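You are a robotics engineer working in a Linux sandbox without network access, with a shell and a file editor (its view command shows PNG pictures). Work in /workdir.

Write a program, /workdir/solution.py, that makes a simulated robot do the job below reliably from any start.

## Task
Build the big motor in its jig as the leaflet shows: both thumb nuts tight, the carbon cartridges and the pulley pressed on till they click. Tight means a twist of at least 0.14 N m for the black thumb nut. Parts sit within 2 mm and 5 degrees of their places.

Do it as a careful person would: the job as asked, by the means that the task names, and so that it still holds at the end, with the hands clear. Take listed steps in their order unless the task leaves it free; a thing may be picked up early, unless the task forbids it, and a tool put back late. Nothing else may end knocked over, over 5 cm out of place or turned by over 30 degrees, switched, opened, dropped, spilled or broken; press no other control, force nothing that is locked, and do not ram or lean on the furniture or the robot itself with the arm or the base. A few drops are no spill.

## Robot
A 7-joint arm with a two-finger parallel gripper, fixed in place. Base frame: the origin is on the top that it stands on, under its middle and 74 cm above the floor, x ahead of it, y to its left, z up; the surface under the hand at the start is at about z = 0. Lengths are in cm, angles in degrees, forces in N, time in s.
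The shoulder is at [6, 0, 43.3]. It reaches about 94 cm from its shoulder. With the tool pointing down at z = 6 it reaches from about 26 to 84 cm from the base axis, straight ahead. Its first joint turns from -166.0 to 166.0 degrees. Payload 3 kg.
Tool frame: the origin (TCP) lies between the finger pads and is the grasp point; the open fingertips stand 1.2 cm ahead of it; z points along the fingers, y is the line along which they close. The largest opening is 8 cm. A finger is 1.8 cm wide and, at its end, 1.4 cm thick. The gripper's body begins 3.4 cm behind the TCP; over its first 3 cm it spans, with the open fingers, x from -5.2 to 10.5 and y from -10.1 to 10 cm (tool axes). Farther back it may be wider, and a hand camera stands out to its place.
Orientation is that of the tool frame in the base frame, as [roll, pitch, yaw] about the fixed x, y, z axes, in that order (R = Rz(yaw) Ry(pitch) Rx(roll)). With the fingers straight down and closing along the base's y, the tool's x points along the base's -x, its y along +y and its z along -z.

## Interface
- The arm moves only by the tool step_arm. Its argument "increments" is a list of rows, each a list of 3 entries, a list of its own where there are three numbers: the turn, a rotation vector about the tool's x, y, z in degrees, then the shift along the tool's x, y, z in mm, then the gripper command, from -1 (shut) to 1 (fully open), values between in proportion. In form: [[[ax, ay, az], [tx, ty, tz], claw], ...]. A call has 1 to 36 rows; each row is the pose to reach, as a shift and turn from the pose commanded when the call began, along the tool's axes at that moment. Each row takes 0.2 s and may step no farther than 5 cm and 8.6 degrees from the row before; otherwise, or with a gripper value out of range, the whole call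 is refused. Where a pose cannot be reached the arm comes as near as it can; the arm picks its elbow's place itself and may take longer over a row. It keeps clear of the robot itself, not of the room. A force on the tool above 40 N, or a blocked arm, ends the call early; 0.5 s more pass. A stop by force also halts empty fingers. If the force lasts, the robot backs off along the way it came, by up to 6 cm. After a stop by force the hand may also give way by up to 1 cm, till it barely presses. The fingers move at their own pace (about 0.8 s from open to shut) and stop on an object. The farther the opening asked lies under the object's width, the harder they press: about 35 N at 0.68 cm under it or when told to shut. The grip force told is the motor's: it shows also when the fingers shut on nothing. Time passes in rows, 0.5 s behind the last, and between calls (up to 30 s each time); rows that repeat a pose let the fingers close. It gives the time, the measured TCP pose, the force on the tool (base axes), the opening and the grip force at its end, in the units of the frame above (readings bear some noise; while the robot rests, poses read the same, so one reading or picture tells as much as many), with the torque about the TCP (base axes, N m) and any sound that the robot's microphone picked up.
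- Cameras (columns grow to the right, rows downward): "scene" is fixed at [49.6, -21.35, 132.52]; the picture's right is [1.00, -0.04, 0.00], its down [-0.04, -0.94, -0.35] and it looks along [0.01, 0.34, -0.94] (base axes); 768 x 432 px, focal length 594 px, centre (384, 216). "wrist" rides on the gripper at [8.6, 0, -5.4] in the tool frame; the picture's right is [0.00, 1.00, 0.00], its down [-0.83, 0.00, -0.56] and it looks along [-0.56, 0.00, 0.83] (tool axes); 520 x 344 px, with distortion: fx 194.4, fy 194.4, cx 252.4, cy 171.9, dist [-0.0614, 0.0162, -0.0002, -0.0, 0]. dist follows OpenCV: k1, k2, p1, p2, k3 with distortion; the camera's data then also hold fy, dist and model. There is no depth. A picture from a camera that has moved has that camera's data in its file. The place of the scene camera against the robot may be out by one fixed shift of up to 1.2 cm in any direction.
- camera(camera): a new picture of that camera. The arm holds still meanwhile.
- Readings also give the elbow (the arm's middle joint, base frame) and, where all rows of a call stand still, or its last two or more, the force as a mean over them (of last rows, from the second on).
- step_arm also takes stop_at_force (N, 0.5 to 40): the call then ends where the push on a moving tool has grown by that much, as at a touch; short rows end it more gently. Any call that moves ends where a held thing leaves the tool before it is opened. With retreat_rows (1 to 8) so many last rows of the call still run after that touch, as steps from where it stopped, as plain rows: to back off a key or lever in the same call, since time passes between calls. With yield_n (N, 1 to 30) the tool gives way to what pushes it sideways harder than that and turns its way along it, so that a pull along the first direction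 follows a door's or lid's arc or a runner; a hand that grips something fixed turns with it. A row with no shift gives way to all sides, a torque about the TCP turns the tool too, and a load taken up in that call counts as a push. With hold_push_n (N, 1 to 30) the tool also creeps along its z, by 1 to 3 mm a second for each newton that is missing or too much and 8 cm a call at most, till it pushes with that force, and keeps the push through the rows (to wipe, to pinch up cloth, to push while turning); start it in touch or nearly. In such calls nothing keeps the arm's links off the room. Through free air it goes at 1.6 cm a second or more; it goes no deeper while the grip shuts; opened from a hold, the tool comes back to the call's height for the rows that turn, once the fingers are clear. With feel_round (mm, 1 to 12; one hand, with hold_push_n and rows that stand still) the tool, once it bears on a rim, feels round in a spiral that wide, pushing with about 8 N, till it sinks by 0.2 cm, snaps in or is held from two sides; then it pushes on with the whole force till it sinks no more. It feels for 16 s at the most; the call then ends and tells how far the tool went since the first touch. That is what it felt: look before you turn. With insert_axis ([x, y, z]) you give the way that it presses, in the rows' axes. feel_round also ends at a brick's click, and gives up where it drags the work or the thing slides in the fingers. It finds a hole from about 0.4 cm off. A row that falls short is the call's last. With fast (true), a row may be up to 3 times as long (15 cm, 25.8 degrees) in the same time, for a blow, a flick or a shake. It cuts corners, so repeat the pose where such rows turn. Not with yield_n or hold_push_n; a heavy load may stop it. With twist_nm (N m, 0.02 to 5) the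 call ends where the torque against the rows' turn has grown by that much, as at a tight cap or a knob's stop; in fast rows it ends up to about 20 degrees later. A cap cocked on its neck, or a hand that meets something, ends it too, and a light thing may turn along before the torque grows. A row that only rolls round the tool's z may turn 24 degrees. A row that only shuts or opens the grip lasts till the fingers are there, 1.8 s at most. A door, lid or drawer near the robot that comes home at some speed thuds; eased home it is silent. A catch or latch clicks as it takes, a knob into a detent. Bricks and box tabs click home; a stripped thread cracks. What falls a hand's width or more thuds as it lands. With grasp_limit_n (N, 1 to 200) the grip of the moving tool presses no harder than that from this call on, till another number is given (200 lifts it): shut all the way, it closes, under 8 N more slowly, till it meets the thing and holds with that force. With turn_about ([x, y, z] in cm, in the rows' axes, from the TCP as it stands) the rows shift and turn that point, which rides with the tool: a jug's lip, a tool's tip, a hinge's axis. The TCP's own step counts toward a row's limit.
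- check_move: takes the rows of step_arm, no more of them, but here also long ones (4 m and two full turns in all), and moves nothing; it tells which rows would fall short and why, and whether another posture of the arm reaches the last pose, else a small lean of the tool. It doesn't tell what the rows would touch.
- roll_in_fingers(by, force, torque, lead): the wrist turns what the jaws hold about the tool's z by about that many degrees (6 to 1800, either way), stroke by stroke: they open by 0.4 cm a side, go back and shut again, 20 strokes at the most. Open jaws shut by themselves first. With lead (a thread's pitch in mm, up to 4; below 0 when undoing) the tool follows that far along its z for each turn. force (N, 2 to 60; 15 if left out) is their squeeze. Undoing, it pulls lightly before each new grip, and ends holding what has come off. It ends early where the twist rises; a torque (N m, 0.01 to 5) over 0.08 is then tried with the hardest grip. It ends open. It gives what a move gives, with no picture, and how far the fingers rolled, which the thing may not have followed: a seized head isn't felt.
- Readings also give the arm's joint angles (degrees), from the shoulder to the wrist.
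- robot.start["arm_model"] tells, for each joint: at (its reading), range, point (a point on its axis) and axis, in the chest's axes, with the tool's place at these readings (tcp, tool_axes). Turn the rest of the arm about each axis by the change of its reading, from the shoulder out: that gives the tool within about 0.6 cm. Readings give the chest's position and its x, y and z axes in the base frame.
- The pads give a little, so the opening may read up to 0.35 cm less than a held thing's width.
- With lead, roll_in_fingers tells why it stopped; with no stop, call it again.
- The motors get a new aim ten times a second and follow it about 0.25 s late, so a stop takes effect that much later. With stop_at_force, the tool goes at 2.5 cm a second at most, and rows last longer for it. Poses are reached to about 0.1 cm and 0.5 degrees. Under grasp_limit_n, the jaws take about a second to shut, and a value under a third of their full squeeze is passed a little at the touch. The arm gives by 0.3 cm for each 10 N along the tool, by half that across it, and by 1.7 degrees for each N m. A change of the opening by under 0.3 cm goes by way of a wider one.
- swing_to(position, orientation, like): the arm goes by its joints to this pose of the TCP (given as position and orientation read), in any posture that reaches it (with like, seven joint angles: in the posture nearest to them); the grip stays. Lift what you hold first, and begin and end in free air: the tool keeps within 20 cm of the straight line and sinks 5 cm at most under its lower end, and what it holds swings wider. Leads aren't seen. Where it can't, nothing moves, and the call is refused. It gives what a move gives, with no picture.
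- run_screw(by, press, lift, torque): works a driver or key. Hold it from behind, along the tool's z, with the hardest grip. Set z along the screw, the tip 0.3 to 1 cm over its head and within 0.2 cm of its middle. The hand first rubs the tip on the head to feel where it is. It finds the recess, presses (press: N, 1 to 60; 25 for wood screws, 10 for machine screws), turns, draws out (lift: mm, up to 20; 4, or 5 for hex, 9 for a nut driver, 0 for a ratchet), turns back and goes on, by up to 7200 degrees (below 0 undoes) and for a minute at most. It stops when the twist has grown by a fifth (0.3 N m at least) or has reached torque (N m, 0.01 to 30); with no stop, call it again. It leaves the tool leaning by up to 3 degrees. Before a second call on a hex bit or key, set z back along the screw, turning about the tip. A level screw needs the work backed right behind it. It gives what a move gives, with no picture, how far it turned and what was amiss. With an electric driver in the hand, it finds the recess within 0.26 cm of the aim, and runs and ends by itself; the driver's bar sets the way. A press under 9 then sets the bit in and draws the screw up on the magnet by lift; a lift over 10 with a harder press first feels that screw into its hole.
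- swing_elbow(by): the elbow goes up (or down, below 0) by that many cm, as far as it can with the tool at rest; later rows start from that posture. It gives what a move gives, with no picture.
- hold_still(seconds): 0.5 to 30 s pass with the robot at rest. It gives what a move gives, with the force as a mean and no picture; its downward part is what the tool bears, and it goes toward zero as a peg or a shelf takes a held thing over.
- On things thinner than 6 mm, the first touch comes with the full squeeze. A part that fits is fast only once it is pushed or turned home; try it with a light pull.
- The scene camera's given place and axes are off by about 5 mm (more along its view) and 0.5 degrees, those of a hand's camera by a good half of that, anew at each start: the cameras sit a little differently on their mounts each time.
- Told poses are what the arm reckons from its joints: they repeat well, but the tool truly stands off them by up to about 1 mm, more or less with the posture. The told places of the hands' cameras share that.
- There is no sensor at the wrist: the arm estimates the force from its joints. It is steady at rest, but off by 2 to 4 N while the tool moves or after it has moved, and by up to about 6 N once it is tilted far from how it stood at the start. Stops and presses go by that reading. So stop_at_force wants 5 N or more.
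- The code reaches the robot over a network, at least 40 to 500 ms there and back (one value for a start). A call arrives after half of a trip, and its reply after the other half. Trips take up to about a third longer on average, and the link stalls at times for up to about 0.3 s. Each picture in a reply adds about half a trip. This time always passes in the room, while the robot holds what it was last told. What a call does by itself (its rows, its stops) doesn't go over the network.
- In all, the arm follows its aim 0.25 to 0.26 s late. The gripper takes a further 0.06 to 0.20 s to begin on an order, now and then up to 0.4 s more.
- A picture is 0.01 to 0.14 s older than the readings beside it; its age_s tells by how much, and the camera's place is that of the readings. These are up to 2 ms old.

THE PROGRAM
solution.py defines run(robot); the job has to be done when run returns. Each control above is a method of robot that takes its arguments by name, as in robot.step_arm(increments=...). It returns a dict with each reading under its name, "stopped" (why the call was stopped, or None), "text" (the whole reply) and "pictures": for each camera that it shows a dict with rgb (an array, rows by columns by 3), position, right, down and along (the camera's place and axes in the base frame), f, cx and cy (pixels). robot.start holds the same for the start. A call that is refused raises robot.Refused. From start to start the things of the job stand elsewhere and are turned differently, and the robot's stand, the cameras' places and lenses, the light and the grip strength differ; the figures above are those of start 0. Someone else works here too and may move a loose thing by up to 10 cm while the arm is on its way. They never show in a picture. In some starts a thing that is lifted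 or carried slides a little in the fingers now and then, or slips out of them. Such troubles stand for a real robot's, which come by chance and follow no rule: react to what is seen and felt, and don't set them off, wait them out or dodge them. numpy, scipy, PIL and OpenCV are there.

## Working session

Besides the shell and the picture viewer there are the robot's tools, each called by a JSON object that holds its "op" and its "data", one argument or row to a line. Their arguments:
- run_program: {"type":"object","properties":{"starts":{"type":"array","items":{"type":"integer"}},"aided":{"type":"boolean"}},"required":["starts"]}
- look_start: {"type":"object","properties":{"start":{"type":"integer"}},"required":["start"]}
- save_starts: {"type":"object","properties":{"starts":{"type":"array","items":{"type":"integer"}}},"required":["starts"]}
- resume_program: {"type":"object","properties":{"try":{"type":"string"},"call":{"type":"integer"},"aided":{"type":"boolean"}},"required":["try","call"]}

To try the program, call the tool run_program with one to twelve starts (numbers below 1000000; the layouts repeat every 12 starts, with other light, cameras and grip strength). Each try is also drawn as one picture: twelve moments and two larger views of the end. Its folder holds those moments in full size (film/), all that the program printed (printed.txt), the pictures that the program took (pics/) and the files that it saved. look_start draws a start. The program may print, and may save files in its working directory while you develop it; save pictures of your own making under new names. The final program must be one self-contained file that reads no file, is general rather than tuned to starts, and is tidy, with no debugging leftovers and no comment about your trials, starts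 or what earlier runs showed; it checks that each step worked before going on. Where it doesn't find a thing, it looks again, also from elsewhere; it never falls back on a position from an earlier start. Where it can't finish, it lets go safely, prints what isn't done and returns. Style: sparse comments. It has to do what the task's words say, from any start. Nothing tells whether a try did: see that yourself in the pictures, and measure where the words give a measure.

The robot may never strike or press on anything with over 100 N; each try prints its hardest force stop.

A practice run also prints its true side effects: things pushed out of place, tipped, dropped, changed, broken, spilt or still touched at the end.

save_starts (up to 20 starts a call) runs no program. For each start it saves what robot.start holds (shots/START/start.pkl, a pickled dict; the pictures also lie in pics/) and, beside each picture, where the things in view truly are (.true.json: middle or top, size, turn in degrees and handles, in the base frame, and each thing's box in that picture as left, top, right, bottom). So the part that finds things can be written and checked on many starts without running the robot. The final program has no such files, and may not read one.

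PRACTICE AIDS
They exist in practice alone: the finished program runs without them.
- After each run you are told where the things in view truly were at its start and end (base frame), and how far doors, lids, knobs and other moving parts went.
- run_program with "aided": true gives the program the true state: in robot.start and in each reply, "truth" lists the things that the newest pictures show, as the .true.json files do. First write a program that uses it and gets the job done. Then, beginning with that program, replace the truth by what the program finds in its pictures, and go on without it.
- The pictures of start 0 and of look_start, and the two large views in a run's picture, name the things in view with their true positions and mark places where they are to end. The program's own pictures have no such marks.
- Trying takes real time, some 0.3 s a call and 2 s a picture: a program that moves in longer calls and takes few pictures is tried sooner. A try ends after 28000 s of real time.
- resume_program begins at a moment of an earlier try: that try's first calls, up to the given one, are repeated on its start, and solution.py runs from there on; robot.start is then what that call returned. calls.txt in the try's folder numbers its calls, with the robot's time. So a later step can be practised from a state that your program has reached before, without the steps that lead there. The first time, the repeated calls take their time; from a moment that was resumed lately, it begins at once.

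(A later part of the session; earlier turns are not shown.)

```bash
cd /workdir; ls; wc -l src/*.py dev/*.py; cat dev/mk.sh
```

```text
__pycache__
dev
pics
runs
shots
solution.py
src
start0
   302 src/a_geom.py
   179 src/b_models.py
   177 src/c_view.py
    91 src/d_room.py
   321 src/e_find.py
   293 src/f_arm.py
   206 src/g_plan.py
   592 src/h_build.py
    54 dev/base.py
    18 dev/d1.py
    16 dev/d2.py
    15 dev/d3.py
     8 dev/d4.py
     5 dev/d5.py
    25 dev/devhead.py
    18 dev/e1.py
    20 dev/e2.py
    19 dev/e3.py
    41 dev/e4.py
    35 dev/e5.py
    28 dev/e6.py
   107 dev/e7.py
   173 dev/e8.py
     9 dev/ed.py
    26 dev/fake.py
    25 dev/lay.py
    51 dev/lib.py
    35 dev/m1.py
    10 dev/m2.py
     7 dev/m3.py
    46 dev/m4.py
    15 dev/m5.py
    21 dev/mont.py
     2 dev/om.py
    15 dev/p1.py
    31 dev/p2.py
    11 dev/p3.py
    13 dev/p4.py
     9 dev/q1.py
     8 dev/q2.py
     5 dev/q3.py
    39 dev/q4.py
     7 dev/s1.py
    15 dev/s2.py
    12 dev/s3.py
    10 dev/s4.py
     3 dev/truth.py
    12 dev/v1.py
    12 dev/v2.py
    12 dev/v3.py
    29 dev/v4.py
  3233 total
#!/bin/bash
cd /workdir; cat src/*.py dev/devhead.py dev/truth.py "$@" > solution.py; python3 -m py_compile solution.py && date
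```

```bash
cd /workdir; cat src/h_build.py
```

```text
# ---------------------------------------------------------------- keeping track of the parts

class Lookout:
    def __init__(self, arm):
        self.arm, self.room, self.leads = arm, arm.room, []

    def see(self, point, distance, yaw, pitch):
        """A list with the view of this point, empty if there is no way to get one."""
        goal = self.arm.vantage(point, distance, yaw, pitch)
        if goal is None:
            return []
        self.arm.opening = 8.
        self.arm.travel(goal, exact=False)
        return [self.arm.look()]

    def find_jig(self):
        arm, room, views = self.arm, self.room, []
        for azimuths in ((-15, 25), (5, -50), (60, 95), (-85, -20)):
            for azimuth in azimuths:
                R = pointing(azimuth, 30)
                eye = arm.kinematics.shoulder * (1, 1, 0) + rot(Z * azimuth) @ (45, 0, 60)
                arm.travel(Pose(eye - R @ arm.lens.p, R), exact=False)
                views.append(arm.look())
            found = find_jig(views)
            if found:
                room.set_jig(found[0])
                room.wood, azimuth = found[1], arm.kinematics.polar(room.jig)[0]
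                close = [view for yaw, pitch, distance in ((150, 25, 19), (100, 0, 17), (50, 30, 20), (0, 5, 17),
                                                           (-50, 25, 17), (-90, 0, 17))
                         for view in self.see(room.jig(Z * 4), distance, azimuth + yaw, pitch)]
                jig, share = calibrate(close, room.jig, arm.mount, room.before(room.fixed[0]))
                note('jig', jig.p, jig.yaw, share, arm.mount.p)  #dev
                if share > .5:
                    room.set_jig(jig)
                    return close
                arm.mount.p, arm.mount.R = np.zeros(3), np.eye(3)
        raise Trouble("the jig wasn't found")

    def survey(self, turn=0, views=()):
        jig, views = self.room.jig, list(views)
        for x, y in ((-27, -7), (-9, -7), (9, -7), (28, -7), (28, 12), (9, 12), (-9, 12), (-27, 12)):
            views += self.see(jig((x, y, BOARD_TOP)), 24, jig.yaw + 90 + turn, 20)
        self.notice(views)

    def forget(self, thing, place):
        self.room.parts.remove(thing)
        self.leads.append(place)

    def notice(self, views):
        """Forget the loose parts that these views show to be gone, and search them for any that are missing."""
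        finder = Finder(self.room, views)
        for thing in self.room.loose():
            if finder.nearest(thing.middle):
                finder.cover(thing)
                if finder.judge(thing).seen > .7 and thing.quality < .12:
                    note(' gone', thing.kind.name, thing.middle, thing.quality, thing.seen)  #dev
                    self.forget(thing, thing.middle)
        if any(map(self.room.lacks, KIT)):
            finder.cover()
            for thing in finder.search():
                note(' found', thing.kind.name, thing.middle, angle(thing.pose.axis, Z), thing.quality)  #dev
                self.leads = [k for k in self.leads if norm((k - thing.middle)[:2]) > 11]

    def follow_leads(self):
        """Look round the places where parts were last seen."""
        while self.leads and any(map(self.room.lacks, KIT)):
            spot = self.leads.pop() * (1, 1, 0) + Z * BOARD_TOP
            azimuth = self.arm.kinematics.polar(Pose(spot))[0]
            self.notice([view for yaw in (70, 0) for view in self.see(spot, 24, azimuth + yaw, 15)])
        self.leads = []

    def find(self, kind):
        self.follow_leads()
        for turn in (-60, 50, -150):
            if not self.room.loose(kind):
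                self.survey(turn)
        if not self.room.loose(kind):
            raise Lost(f"no {kind.name} was found")
        return min(self.room.loose(kind), key=lambda k: norm(k.middle - self.room.jig.p) + 100 * k.misses)

    def examine(self, thing, views):
        """Correct a part's pose from close views, the last of which has to show it; tells whether it does."""
        self.notice(views[-1:])
        if thing not in self.room.parts:
            return False
        finder, others = Finder(self.room, views), self.room.before(thing)
        finder.cover(thing)
        self.room.parts.remove(thing)
        raised = thing.pose(thing.shape.hull)[:, 2].min() > self.room.floor(thing.middle, 2) + .5
        best = finder.study(thing, raised)
        pose = refine(thing.shape, best.pose, views[-1:], [.07, .07, .02, .1, .1, 1], others=others, reaches=(2, 1.5, 1.5))
        hits = agreement(thing.shape, pose, views[-1:], others)
        note(' exam', pose.p - thing.pose.p, 'tilt', angle(pose.axis, Z), 'q', best.quality, 'h', best.hits.mean(), hits.mean(), len(hits), 'last', pose.p - best.pose.p)  #dev
        if best.quality < .12 or hits.sum() < .25 * len(hits):
            self.leads.append(thing.middle)
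            return False
        thing.pose = pose
        self.room.parts.append(thing)
        return True

    def anchor(self, view, *without):
        """The jig as this view shows it."""
        room = self.room
        members = [(k.shape, room.jig.inv() @ k.pose) for k in room.parts if k.fitted and k not in without]
        others = [room.fixed[1], *without] + ([self.arm.load()] if room.held else [])
        return refine(Group([(BELL, Pose())] + members, Z * 6), room.jig, [view], [.08, .08, .04, .05, .05, .3],
                      others=lambda _: others, reaches=(2.5, 2, 1.5))

    def check_grip(self, view):
        """Find how the held part sits in the fingers, allowing for its having slid or swung."""
        tool, load = self.arm.tool, self.arm.load()
        others, closing = self.room.before(load), tool.R[:, 1]
        down = unit(closing * closing[2] - Z)

        def fit(pose, spread, reaches):
            pose = refine(load.shape, pose, [view], spread, tool.R, others, reaches, margin=.12)
            hits = agreement(load.shape, pose, [view], others, .12)
            return hits.sum() / (len(hits) + 10), pose

        share, pose = fit(load.pose, [.1, .04, .06, .6, 2, 1], (4, 3, 2, 1.5, 1.5))
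        slid = max((fit(load.pose.moved(slide * down).turned(swing * closing, tool(Z * .5)),
                        [.1, .04, .2, .6, 5, 1], (3, 2, 1.5, 1.5))
                    for slide in (0, .3, .6) for swing in (0, 10, -10, 22, -22)), key=lambda k: k[0])
        note(' inhand', *[x for s, p in ((share, pose), slid) for x in (s, (p(load.shape.middle) - load.middle) @ tool.R, rotvec(p.R @ load.pose.R.T) @ tool.R)], 'w', self.arm.width)  #dev
        if slid[0] > share + .1:
            pose = slid[1]
        self.arm.in_hand = tool.inv() @ pose
        fitted(self.room.held.kind, pose)  #dev


# ---------------------------------------------------------------- fitting one part

class Step:
    """`place` is the part's pose in the jig; it begins to engage at height `entry`. It is let go `short` of its place
    by a hand that leans by `lean` at most or, where that can't be done, by any hand `early` short of it."""
    slack = .2

    def __init__(self, name, kind, place, entry, lean, short=0., early=None):
        self.name, self.kind, self.place, self.entry = name, kind, place, entry - place.p[2]
        self.lean, self.short, self.early = lean, short, short if early is None else early

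    def site(self, arm, thing, strict):
        goal = (arm.room.jig @ self.place).moved(Z * (self.short if strict else self.early))
        return Site(arm, thing, self.kind.stances(goal, flips=False), self.lean if strict else 66, plays=(.7,), upward=True)

    def do(self, builder):
        arm, (thing, site, stance) = builder.arm, builder.fetch(self)
        seating = Seating(builder, self, site, stance)
        for _ in range(4):
            seating.align()
            if self.lower(seating):
                break
        else:
            raise Trouble(f"the {self.kind.name} doesn't go in")
        self.push(seating)
        arm.let_go(seating.stance.opening)
        thing.pose, thing.fitted = arm.room.jig @ self.place, True
        self.finish(seating, thing)
        arm.withdraw()
        builder.verify(self, thing)

    def lower(self, seating):
        return seating.insert(self.slack)

    def push(self, seating):
        pass

    def finish(self, seating, thing):
        pass


class PoleStep(Step):
    def lower(self, seating):
        """Land on the outer rim of the slot and slide inward until the piece drops in."""
        arm, out = seating.arm, seating.goal.R[:, 1]
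        arm.settle(seating.tool(.65).moved(.22 * out))
        arm.feel(seating.tool(.05).moved(.22 * out), 6, .1)
        landed = seating.height()
        for shift in (.1, 0, -.08, -.16, -.24):
            arm.go(seating.tool(max(landed - .18, -.1)).moved(shift * out), step=.06, hold=1)
            note('  slide', shift, landed, seating.height())  #dev
            if seating.height() < max(landed - .1, .08):
                break
        arm.resync()
        arm.feel(arm.aim.moved(-Z * (seating.height() + .25)), 10, .1)
        return seating.is_down(.12)


class BearingStep(Step):
    slack = .4

    def finish(self, seating, thing):
        seating.press(thing, 1.05, 15)


class ClickStep(Step):
    slack = .65

    def push(self, seating):
        for force in (15, 25) if seating.short < .1 else ():
            if not seating.clicked():
                seating.arm.resync()
                seating.arm.feel(seating.tool(-.8), force, .1)
                note('  push', force, seating.height(), seating.arm.force)  #dev

    def finish(self, seating, thing):
        for force in (25, 34):
            if not seating.clicked():
                seating.press(thing, 0., force)


class NutStep(Step):
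    pass


class Seating:
    """Brings the held part into its place."""

    def __init__(self, builder, step, site, stance):
        self.arm, self.lookout, self.room, self.step, self.site = builder.arm, builder.lookout, builder.room, step, site
        self.stance, self.jig, self.clicks, self.entered = stance, self.room.jig, self.arm.clicks, False
        self.short, self.offset = stance.pose.p[2] - (self.jig @ step.place).p[2], np.zeros(3)

    @property
    def goal(self):
        return (self.jig @ self.room.jig.inv() @ self.stance.pose).moved(self.offset - Z * self.short)

    def tool(self, height):
        return self.goal.moved(Z * height) @ self.arm.in_hand.inv()

    def height(self):
        return self.arm.load().pose.p[2] - self.goal.p[2]

    def clicked(self):
        return self.arm.clicks > self.clicks

    def sight(self):
        """Find the held part and the motor in one picture, so that the camera's errors cancel."""
        view = self.arm.look()
        self.lookout.check_grip(view)
        self.jig = self.lookout.anchor(view)
        note(' anchor', (self.jig.p - self.room.jig.p) @ self.arm.tool.R, wrap(self.jig.yaw - self.room.jig.yaw))  #dev
        anchored(self.jig, self.arm)  #dev
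        return view

    def follow_shaft(self, view):
        """Until the upper bearing is in, the shaft can lean a little."""
        for shaft in [k for k in self.room.parts if k.fitted and k.kind is ARMATURE]:
            pose, tip = self.jig @ self.room.jig.inv() @ shaft.pose, Z * shaft.shape.height
            others = self.room.before(shaft)(view) + [self.arm.load()]
            seen = refine(shaft.shape, pose, [view], [.04, .04, .03, .5, .5, .1], others=lambda _: others)
            self.offset = (seen(tip) - pose(tip)) * (1, 1, 0)
            note(' shaft', self.offset)  #dev

    def adapt(self):
        """Choose the hand's pose anew if the part has shifted in it."""
        grasp = Grasp(self.arm.in_hand.inv(), self.stance.grasp.hold, self.stance.grasp.overlap)
        shift, turn = grasp.pose.gap(self.stance.grasp.pose)
        if shift > .35 or turn > 5:
            self.site.lean = 70
            self.stance = self.site.stance(grasp)
            if not self.stance:
                raise Trouble(f"the {self.step.kind.name} has slid in the fingers")
            return True
        return False

    def align(self):
        arm, entry = self.arm, self.step.entry
        top = max(k.pose(k.shape.hull)[:, 2].max() for k in self.room.things() if k.fitted or k.shape is BELL)
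        clear = max(top + .9 - self.goal.p[2], entry + .8)
        if not self.entered:
            arm.travel(self.tool(clear))
            view = self.sight()
            if self.adapt():
                arm.travel(self.tool(clear))
                view = self.sight()
        if self.entered or clear > entry + 1.5:
            arm.resync()
            arm.go(self.tool(self.height() + .3), step=.5) if self.entered else arm.settle(self.tool(clear))
            arm.reach(self.tool(entry + .8))
            view = self.sight()
        if self.step.kind in (SPACER, BEARING):
            self.follow_shaft(view)
        self.entered = True
        arm.settle(self.tool(entry + .5))
        arm.settle(self.tool(entry + .2))

    def is_down(self, slack):
        self.sight()
        note('  down?', self.height() - self.short, slack)  #dev
        return self.height() < self.short + slack

    def insert(self, slack):
        """Lower the part; where it catches, rub it round in small circles until it goes on."""
        arm, bottom = self.arm, self.short or -.3
        arm.feel(self.tool(bottom), 7, .2)
        for _ in range(4):
            caught = self.height()
            note('  stop', caught - self.short, arm.force)  #dev
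            if caught < self.short + slack:
                break
            for radius, begin in itertools.product((.07, .14, .21), (0, 120, 240)):
                centre = self.tool(caught - .2)
                arm.follow([centre.moved(rot(Z * (begin + k)) @ X * radius) for k in (0, 40, 80, 120)])
                if self.height() < caught - .13:
                    break
            else:
                break
            note('  rubbed', radius, begin)  #dev
            arm.resync()
            arm.feel(arm.aim.moved(Z * (bottom - self.height())), 7, .2)
        return self.is_down(slack)

    def press(self, thing, opening, force):
        """Press on the part's top with the fingertips."""
        arm, top = self.arm, self.goal(Z * thing.shape.height) - self.offset
        goal = upright_hand(arm, top + Z * 1.2, opening, thing)
        arm.shift(Z * max(0., top[2] + 2.3 - arm.tool.p[2]), step=.5)
        if arm.aim.gap(goal)[1] > 4:
            arm.withdraw()
            arm.fingers(opening + 1)
            arm.travel(goal.moved(Z * 3))
        arm.go(goal.moved(Z * 1.1), step=.5)
        arm.fingers(opening)
        arm.settle(goal.moved(Z * .9))
        arm.feel(goal.moved(-Z * (.2 + force / 30)), force, .1)
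        note('  press', arm.tool.p - goal.p, arm.force)  #dev
        arm.shift(Z * .9, step=.5)
        arm.resync()
        arm.fingers(opening + 1)


class Tightening:
    """Runs a thumb nut down its rod in strokes and draws it tight."""
    PITCH, RUN, SWING, STROKE = .08, .5, 50., 102.

    def __init__(self, name, x):
        self.name, self.x = name, x

    def do(self, builder):
        arm, jig = builder.arm, builder.room.jig
        nut = min((k for k in builder.room.parts if k.fitted and k.kind is NUT),
                  key=lambda k: norm(k.pose.p - jig((self.x, 0, 10))))
        yaw = min((jig.yaw, jig.yaw + 180), key=lambda k: abs(arm.kinematics.polar(Pose(jig.p, pointing(k)))[5] - 45))

        def hand(turn, lift=0.):
            rise = max(0., nut.pose.p[2] - builder.room.jig.p[2] - NUT_SEAT)
            return Pose(jig((self.x, 0, NUT_SEAT + 1.8 + rise + lift)), pointing(yaw - turn))

        arm.opening = 3.
        arm.travel(hand(0, 3.5))
        jig = builder.lookout.anchor(arm.look())
        arm.go(hand(-self.SWING, 3.5))
        arm.settle(hand(-self.SWING, 1.2))
        arm.reach(hand(-self.SWING))
        arm.settle(hand(-self.SWING))
        for _ in range(18):
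            self.spin(arm, yaw)
            nut.pose = nut.pose.moved(-Z * 3 * self.STROKE / 360 * self.PITCH)
            arm.resync(.5)
            arm.go(hand(-self.SWING))
            if nut.pose.p[2] < builder.room.jig.p[2] + NUT_SEAT - .03 and self.draw_tight(arm, hand):
                break
        else:
            raise Trouble("the thumb nut doesn't come tight")
        nut.pose = builder.room.jig @ at(self.x, 0, NUT_SEAT)
        arm.withdraw()

    def spin(self, arm, yaw):
        """Three light strokes; a nut that is down just slips in the fingers."""
        turns, rows = np.linspace(-self.SWING, self.STROKE - self.SWING, 6), []
        for opening, way in ((1.7, turns), (2.7, turns[::-1])) * 3:
            arm.opening = opening
            rows += [arm.row(Pose(arm.aim.p, pointing(yaw - k))) for k in way]
        reply = arm.read(arm.robot.step_arm(increments=rows, grasp_limit_n=200))
        if reply["stopped"]:
            arm.resync()
            raise Trouble("the fingers met something at the thumb nut")

    def draw_tight(self, arm, hand):
        """One firm stroke; tells whether the nut stood a twist well over what is asked."""
        def twists(turns):
            for turn in turns:
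                arm.go(Pose(arm.aim.p, hand(turn).R), hold=1)
                yield arm.reply["ft_torque"][2]

        arm.settle(hand(-self.SWING))
        idle = np.mean(list(twists((-44, -38, -32))))
        arm.fingers(0, 30.)
        felt, gripped = [], arm.width > 1.5
        for twist in twists(range(-25, 51, 7)):
            felt.append(twist - idle)
            if sum(felt[-2:]) > 2 * .24:
                break
        note('  tight', idle, np.array(felt), arm.width)  #dev
        arm.fingers(2.7)
        arm.resync(.5)
        tight = gripped and sum(felt[-2:]) > 2 * .24
        if not tight:
            arm.go(hand(-self.SWING))
        return tight


SHAFT_TOP, NUT_SEAT = 12.97, 9.4
STEPS = [BearingStep("lower bearing", BEARING, at(z=2.9), 3.3, 20, .2),
         PoleStep("blue pole piece", BLUE_POLE, at(z=2.8, yaw=180), 3.3, 15),
         PoleStep("red pole piece", RED_POLE, at(z=2.8), 3.3, 15),
         Step("armature", ARMATURE, at(z=2.05), 5., 50),
         Step("spacer", SPACER, at(z=7.8), SHAFT_TOP, 30, early=4.),
         Step("housing", HOUSING, at(z=2.4), 7.8, 25, .7),
         Step("end plate", PLATE, at(z=8.4), ROD_TOP, 25),
         BearingStep("upper bearing", BEARING, at(z=9.4), SHAFT_TOP, 20, .2),
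         NutStep("first thumb nut", NUT, at(-ROD_X, 0, NUT_SEAT + Tightening.RUN), ROD_TOP, 30),
         NutStep("second thumb nut", NUT, at(ROD_X, 0, NUT_SEAT + Tightening.RUN), ROD_TOP, 30),
         Tightening("first thumb nut tight", -ROD_X),
         Tightening("second thumb nut tight", ROD_X),
         ClickStep("first carbon cartridge", CARTRIDGE, at(0, 2.04, 7.8), 9.4, 30, early=.6),
         ClickStep("second carbon cartridge", CARTRIDGE, at(0, -2.04, 7.8), 9.4, 30, early=.6),
         Step("impeller", IMPELLER, at(z=10.1), SHAFT_TOP, 30, early=1.8),
         ClickStep("pulley", PULLEY, at(z=11.9), SHAFT_TOP, 30, early=.4)]


# ---------------------------------------------------------------- the whole job

class Builder:
    def __init__(self, robot):
        self.room = Room()
        self.arm = Arm(robot, self.room)
        self.lookout = Lookout(self.arm)

    def options(self, thing, step):
        """Where the part could be taken next, the most welcome first, and whether that is its place in the motor."""
        arm, upright = self.arm, [k for k in thing.kind.stands if k[2, 2] > .9]
        yield step.site(arm, thing, True), True
        for rest in upright if thing.moves < 4 else []:
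            yield from ((k, False) for k in stages(arm, thing, rest))
        yield step.site(arm, thing, False), True
        for rest in thing.kind.stands[len(upright):]:
            yield from ((k, False) for k in stages(arm, thing, rest))

    def plan(self, thing, step):
        here = Site(self.arm, thing, thing.kind.stances(thing.pose))
        for site, final in self.options(thing, step):
            stances = choose(here, site)
            if stances:
                note(' plan', final, 'w', stances[0].grasp.hold.width, 'ov', stances[0].grasp.overlap, *[x for k in stances for x in ('lean', angle(k.tool.axis, -Z) * np.sign(k.tool.R[2, 0]), k.cost)], stances[1].pose.p)  #dev
                return *stances, site, final
        raise Trouble(f"the {thing.kind.name} can't be gripped where it is")

    def hover(self, thing, stance):
        """Where the hand waits before it goes in."""
        rise = max(2.5, thing.pose(thing.shape.hull)[:, 2].max() - stance.tool.p[2] + 2)
        return stance.tool.moved(stance.way * min(rise / stance.way[2], max(rise, 6.5)))

    def approach(self, thing, step):
        """Look at the part from the side and from where the hand waits; gives the plan, or None if it is gone."""
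        arm, lookout = self.arm, self.lookout
        azimuth = arm.kinematics.polar(thing.pose)[0]
        views = lookout.see(thing.middle, 16, azimuth + (105, -15, 60)[thing.misses % 3], 15)
        if views and not lookout.examine(thing, views):
            return None
        for _ in range(3):
            begin, end, site, final = self.plan(thing, step)
            arm.opening = min(8., begin.opening + 1.5 * (begin.way[2] > .9))
            arm.travel(self.hover(thing, begin))
            views = views[:1] + [arm.look()]
            if not lookout.examine(thing, views):
                return None
            planned, begin.pose = begin.pose, thing.kind.nearest(thing.pose, begin.pose)
            if planned.gap(begin.pose)[0] < .35 and planned.gap(begin.pose)[1] < 6:
                return begin, end, site, final
        return None

    def pick(self, thing, stance):
        arm, width = self.arm, stance.grasp.hold.width
        thing.pose, arm.opening = stance.pose, stance.opening
        hover = self.hover(thing, stance)
        arm.go(hover, hold=2)
        try:
            arm.reach(stance.tool)
            if abs(arm.tool.p - stance.tool.p).max() > .1:
                arm.settle(stance.tool)
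            arm.fingers(0, thing.kind.squeeze)
            note(' grip', arm.tool.p - stance.tool.p, arm.width, width, arm.force)  #dev
            if not width - .45 < arm.width < width + .3:
                raise Trouble(f"the fingers missed the {thing.kind.name}")
        except Trouble:
            arm.fingers(stance.opening)
            arm.go(hover, step=1.)
            raise
        arm.take(thing)
        arm.carry(arm.aim.moved(hover.p - stance.tool.p), step=1.5)

    def put_down(self, stance, site):
        arm, thing = self.arm, self.room.held
        above = stance.way * min(3 / stance.way[2], 6.5)
        arm.travel(stance.pose.moved(above) @ arm.in_hand.inv())
        self.lookout.check_grip(arm.look())
        grasp = Grasp(arm.in_hand.inv(), stance.grasp.hold, stance.grasp.overlap)
        if grasp.pose.gap(stance.grasp.pose)[1] > 5:
            stance = site.stance(grasp) or Stance(stance.tool @ arm.in_hand, grasp, stance.opening, stance.way, 0)
            above = stance.way * min(3 / stance.way[2], 6.5)
            arm.travel(stance.pose.moved(above) @ arm.in_hand.inv())
        goal = stance.pose @ arm.in_hand.inv()
        arm.go(goal.moved(.25 * above), step=1.)
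        arm.feel(goal.moved(-Z * .5), 5, .1)
        note(' put', arm.tool.p - goal.p, arm.force)  #dev
        arm.resync()
        thing.pose, thing.moves = arm.load().pose, thing.moves + 1
        arm.let_go(stance.opening)
        arm.shift(self.hover(thing, stance).p - stance.tool.p, step=1.)

    def fetch(self, step):
        """Take the part in a grip that suits its place, putting it down on the way where that is needed."""
        thing = None
        for _ in range(10):
            if thing not in self.room.parts:
                thing = self.lookout.find(step.kind)
            try:
                plan = self.approach(thing, step)
                if plan:
                    begin, end, site, final = plan
                    self.pick(thing, begin)
                    if final:
                        return thing, site, end
                    self.put_down(end, site)
            except Trouble:
                thing.misses += 1
                raise
        raise Trouble(f"the {step.kind.name} couldn't be picked up")

    def verify(self, step, thing):
        view = self.arm.look()
        place, others = self.lookout.anchor(view, thing) @ step.place, self.room.before(thing)
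        poses = [refine(thing.shape, place.moved(Z * k), [view], [.05, .05, .3, 1, 1, 2], others=others) for k in (0, .4, .8)]
        shares = [agreement(thing.shape, k, [view], others).mean() for k in poses]
        note(' verify', *[x for p, s in zip(poses, shares) for x in (p.p - place.p, s)])  #dev
        fitted(thing.kind, poses[np.argmax(shares)]); truth_of(self.arm, thing)  #dev

    def recover(self):
        """Get the hand empty and clear after something went wrong."""
        arm, thing = self.arm, self.room.held
        arm.resync()
        arm.go(arm.aim, hold=3)
        if thing and arm.width < arm.held_width / 2:
            self.room.held = None
            self.lookout.forget(thing, arm.tool.p)
        arm.withdraw()
        if self.room.held:
            grasp = Grasp(arm.in_hand.inv(), Hold(0, 1, arm.width + .1), 1.)
            for site in (site for rest in thing.kind.stands for site in stages(arm, thing, rest)):
                stance = site.stance(grasp)
                if stance:
                    return self.put_down(stance, site)
            spot = free_spots(arm, thing)[0]
            pose = thing.kind.resting(arm.load().pose.R, spot[:2], self.room.floor(spot))
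            self.put_down(Stance(pose, grasp, min(8., arm.width + 1.2), Z, 0), Site(arm, thing, [pose]))

    def make_safe(self):
        for _ in range(3):
            try:
                return self.recover()
            except Trouble as trouble:
                print(f"While clearing the hand: {trouble}.")

    def attempt(self, step):
        for _ in range(6):
            try:
                mark(self, step)  #dev
                step.do(self)
                return True
            except Trouble as trouble:
                print(f"{step.name}: {trouble}.")
                note('TROUBLE', trouble, self.arm.reply['t'], tail(self.arm.reply))  #dev
                self.make_safe()
                if isinstance(trouble, Lost):
                    break
        return False


def run(robot):
    builder, to_do = Builder(robot), list(STEPS)
    try:
        builder.lookout.survey(views=builder.lookout.find_jig())
        while to_do and builder.attempt(to_do[0]):
            to_do.pop(0)
    except (Trouble, robot.Refused) as trouble:
        print(f"Stopped: {trouble}.")
        builder.make_safe()
    print("Not done: " + ", ".join(k.name for k in to_do) if to_do else "The motor is built.")
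```

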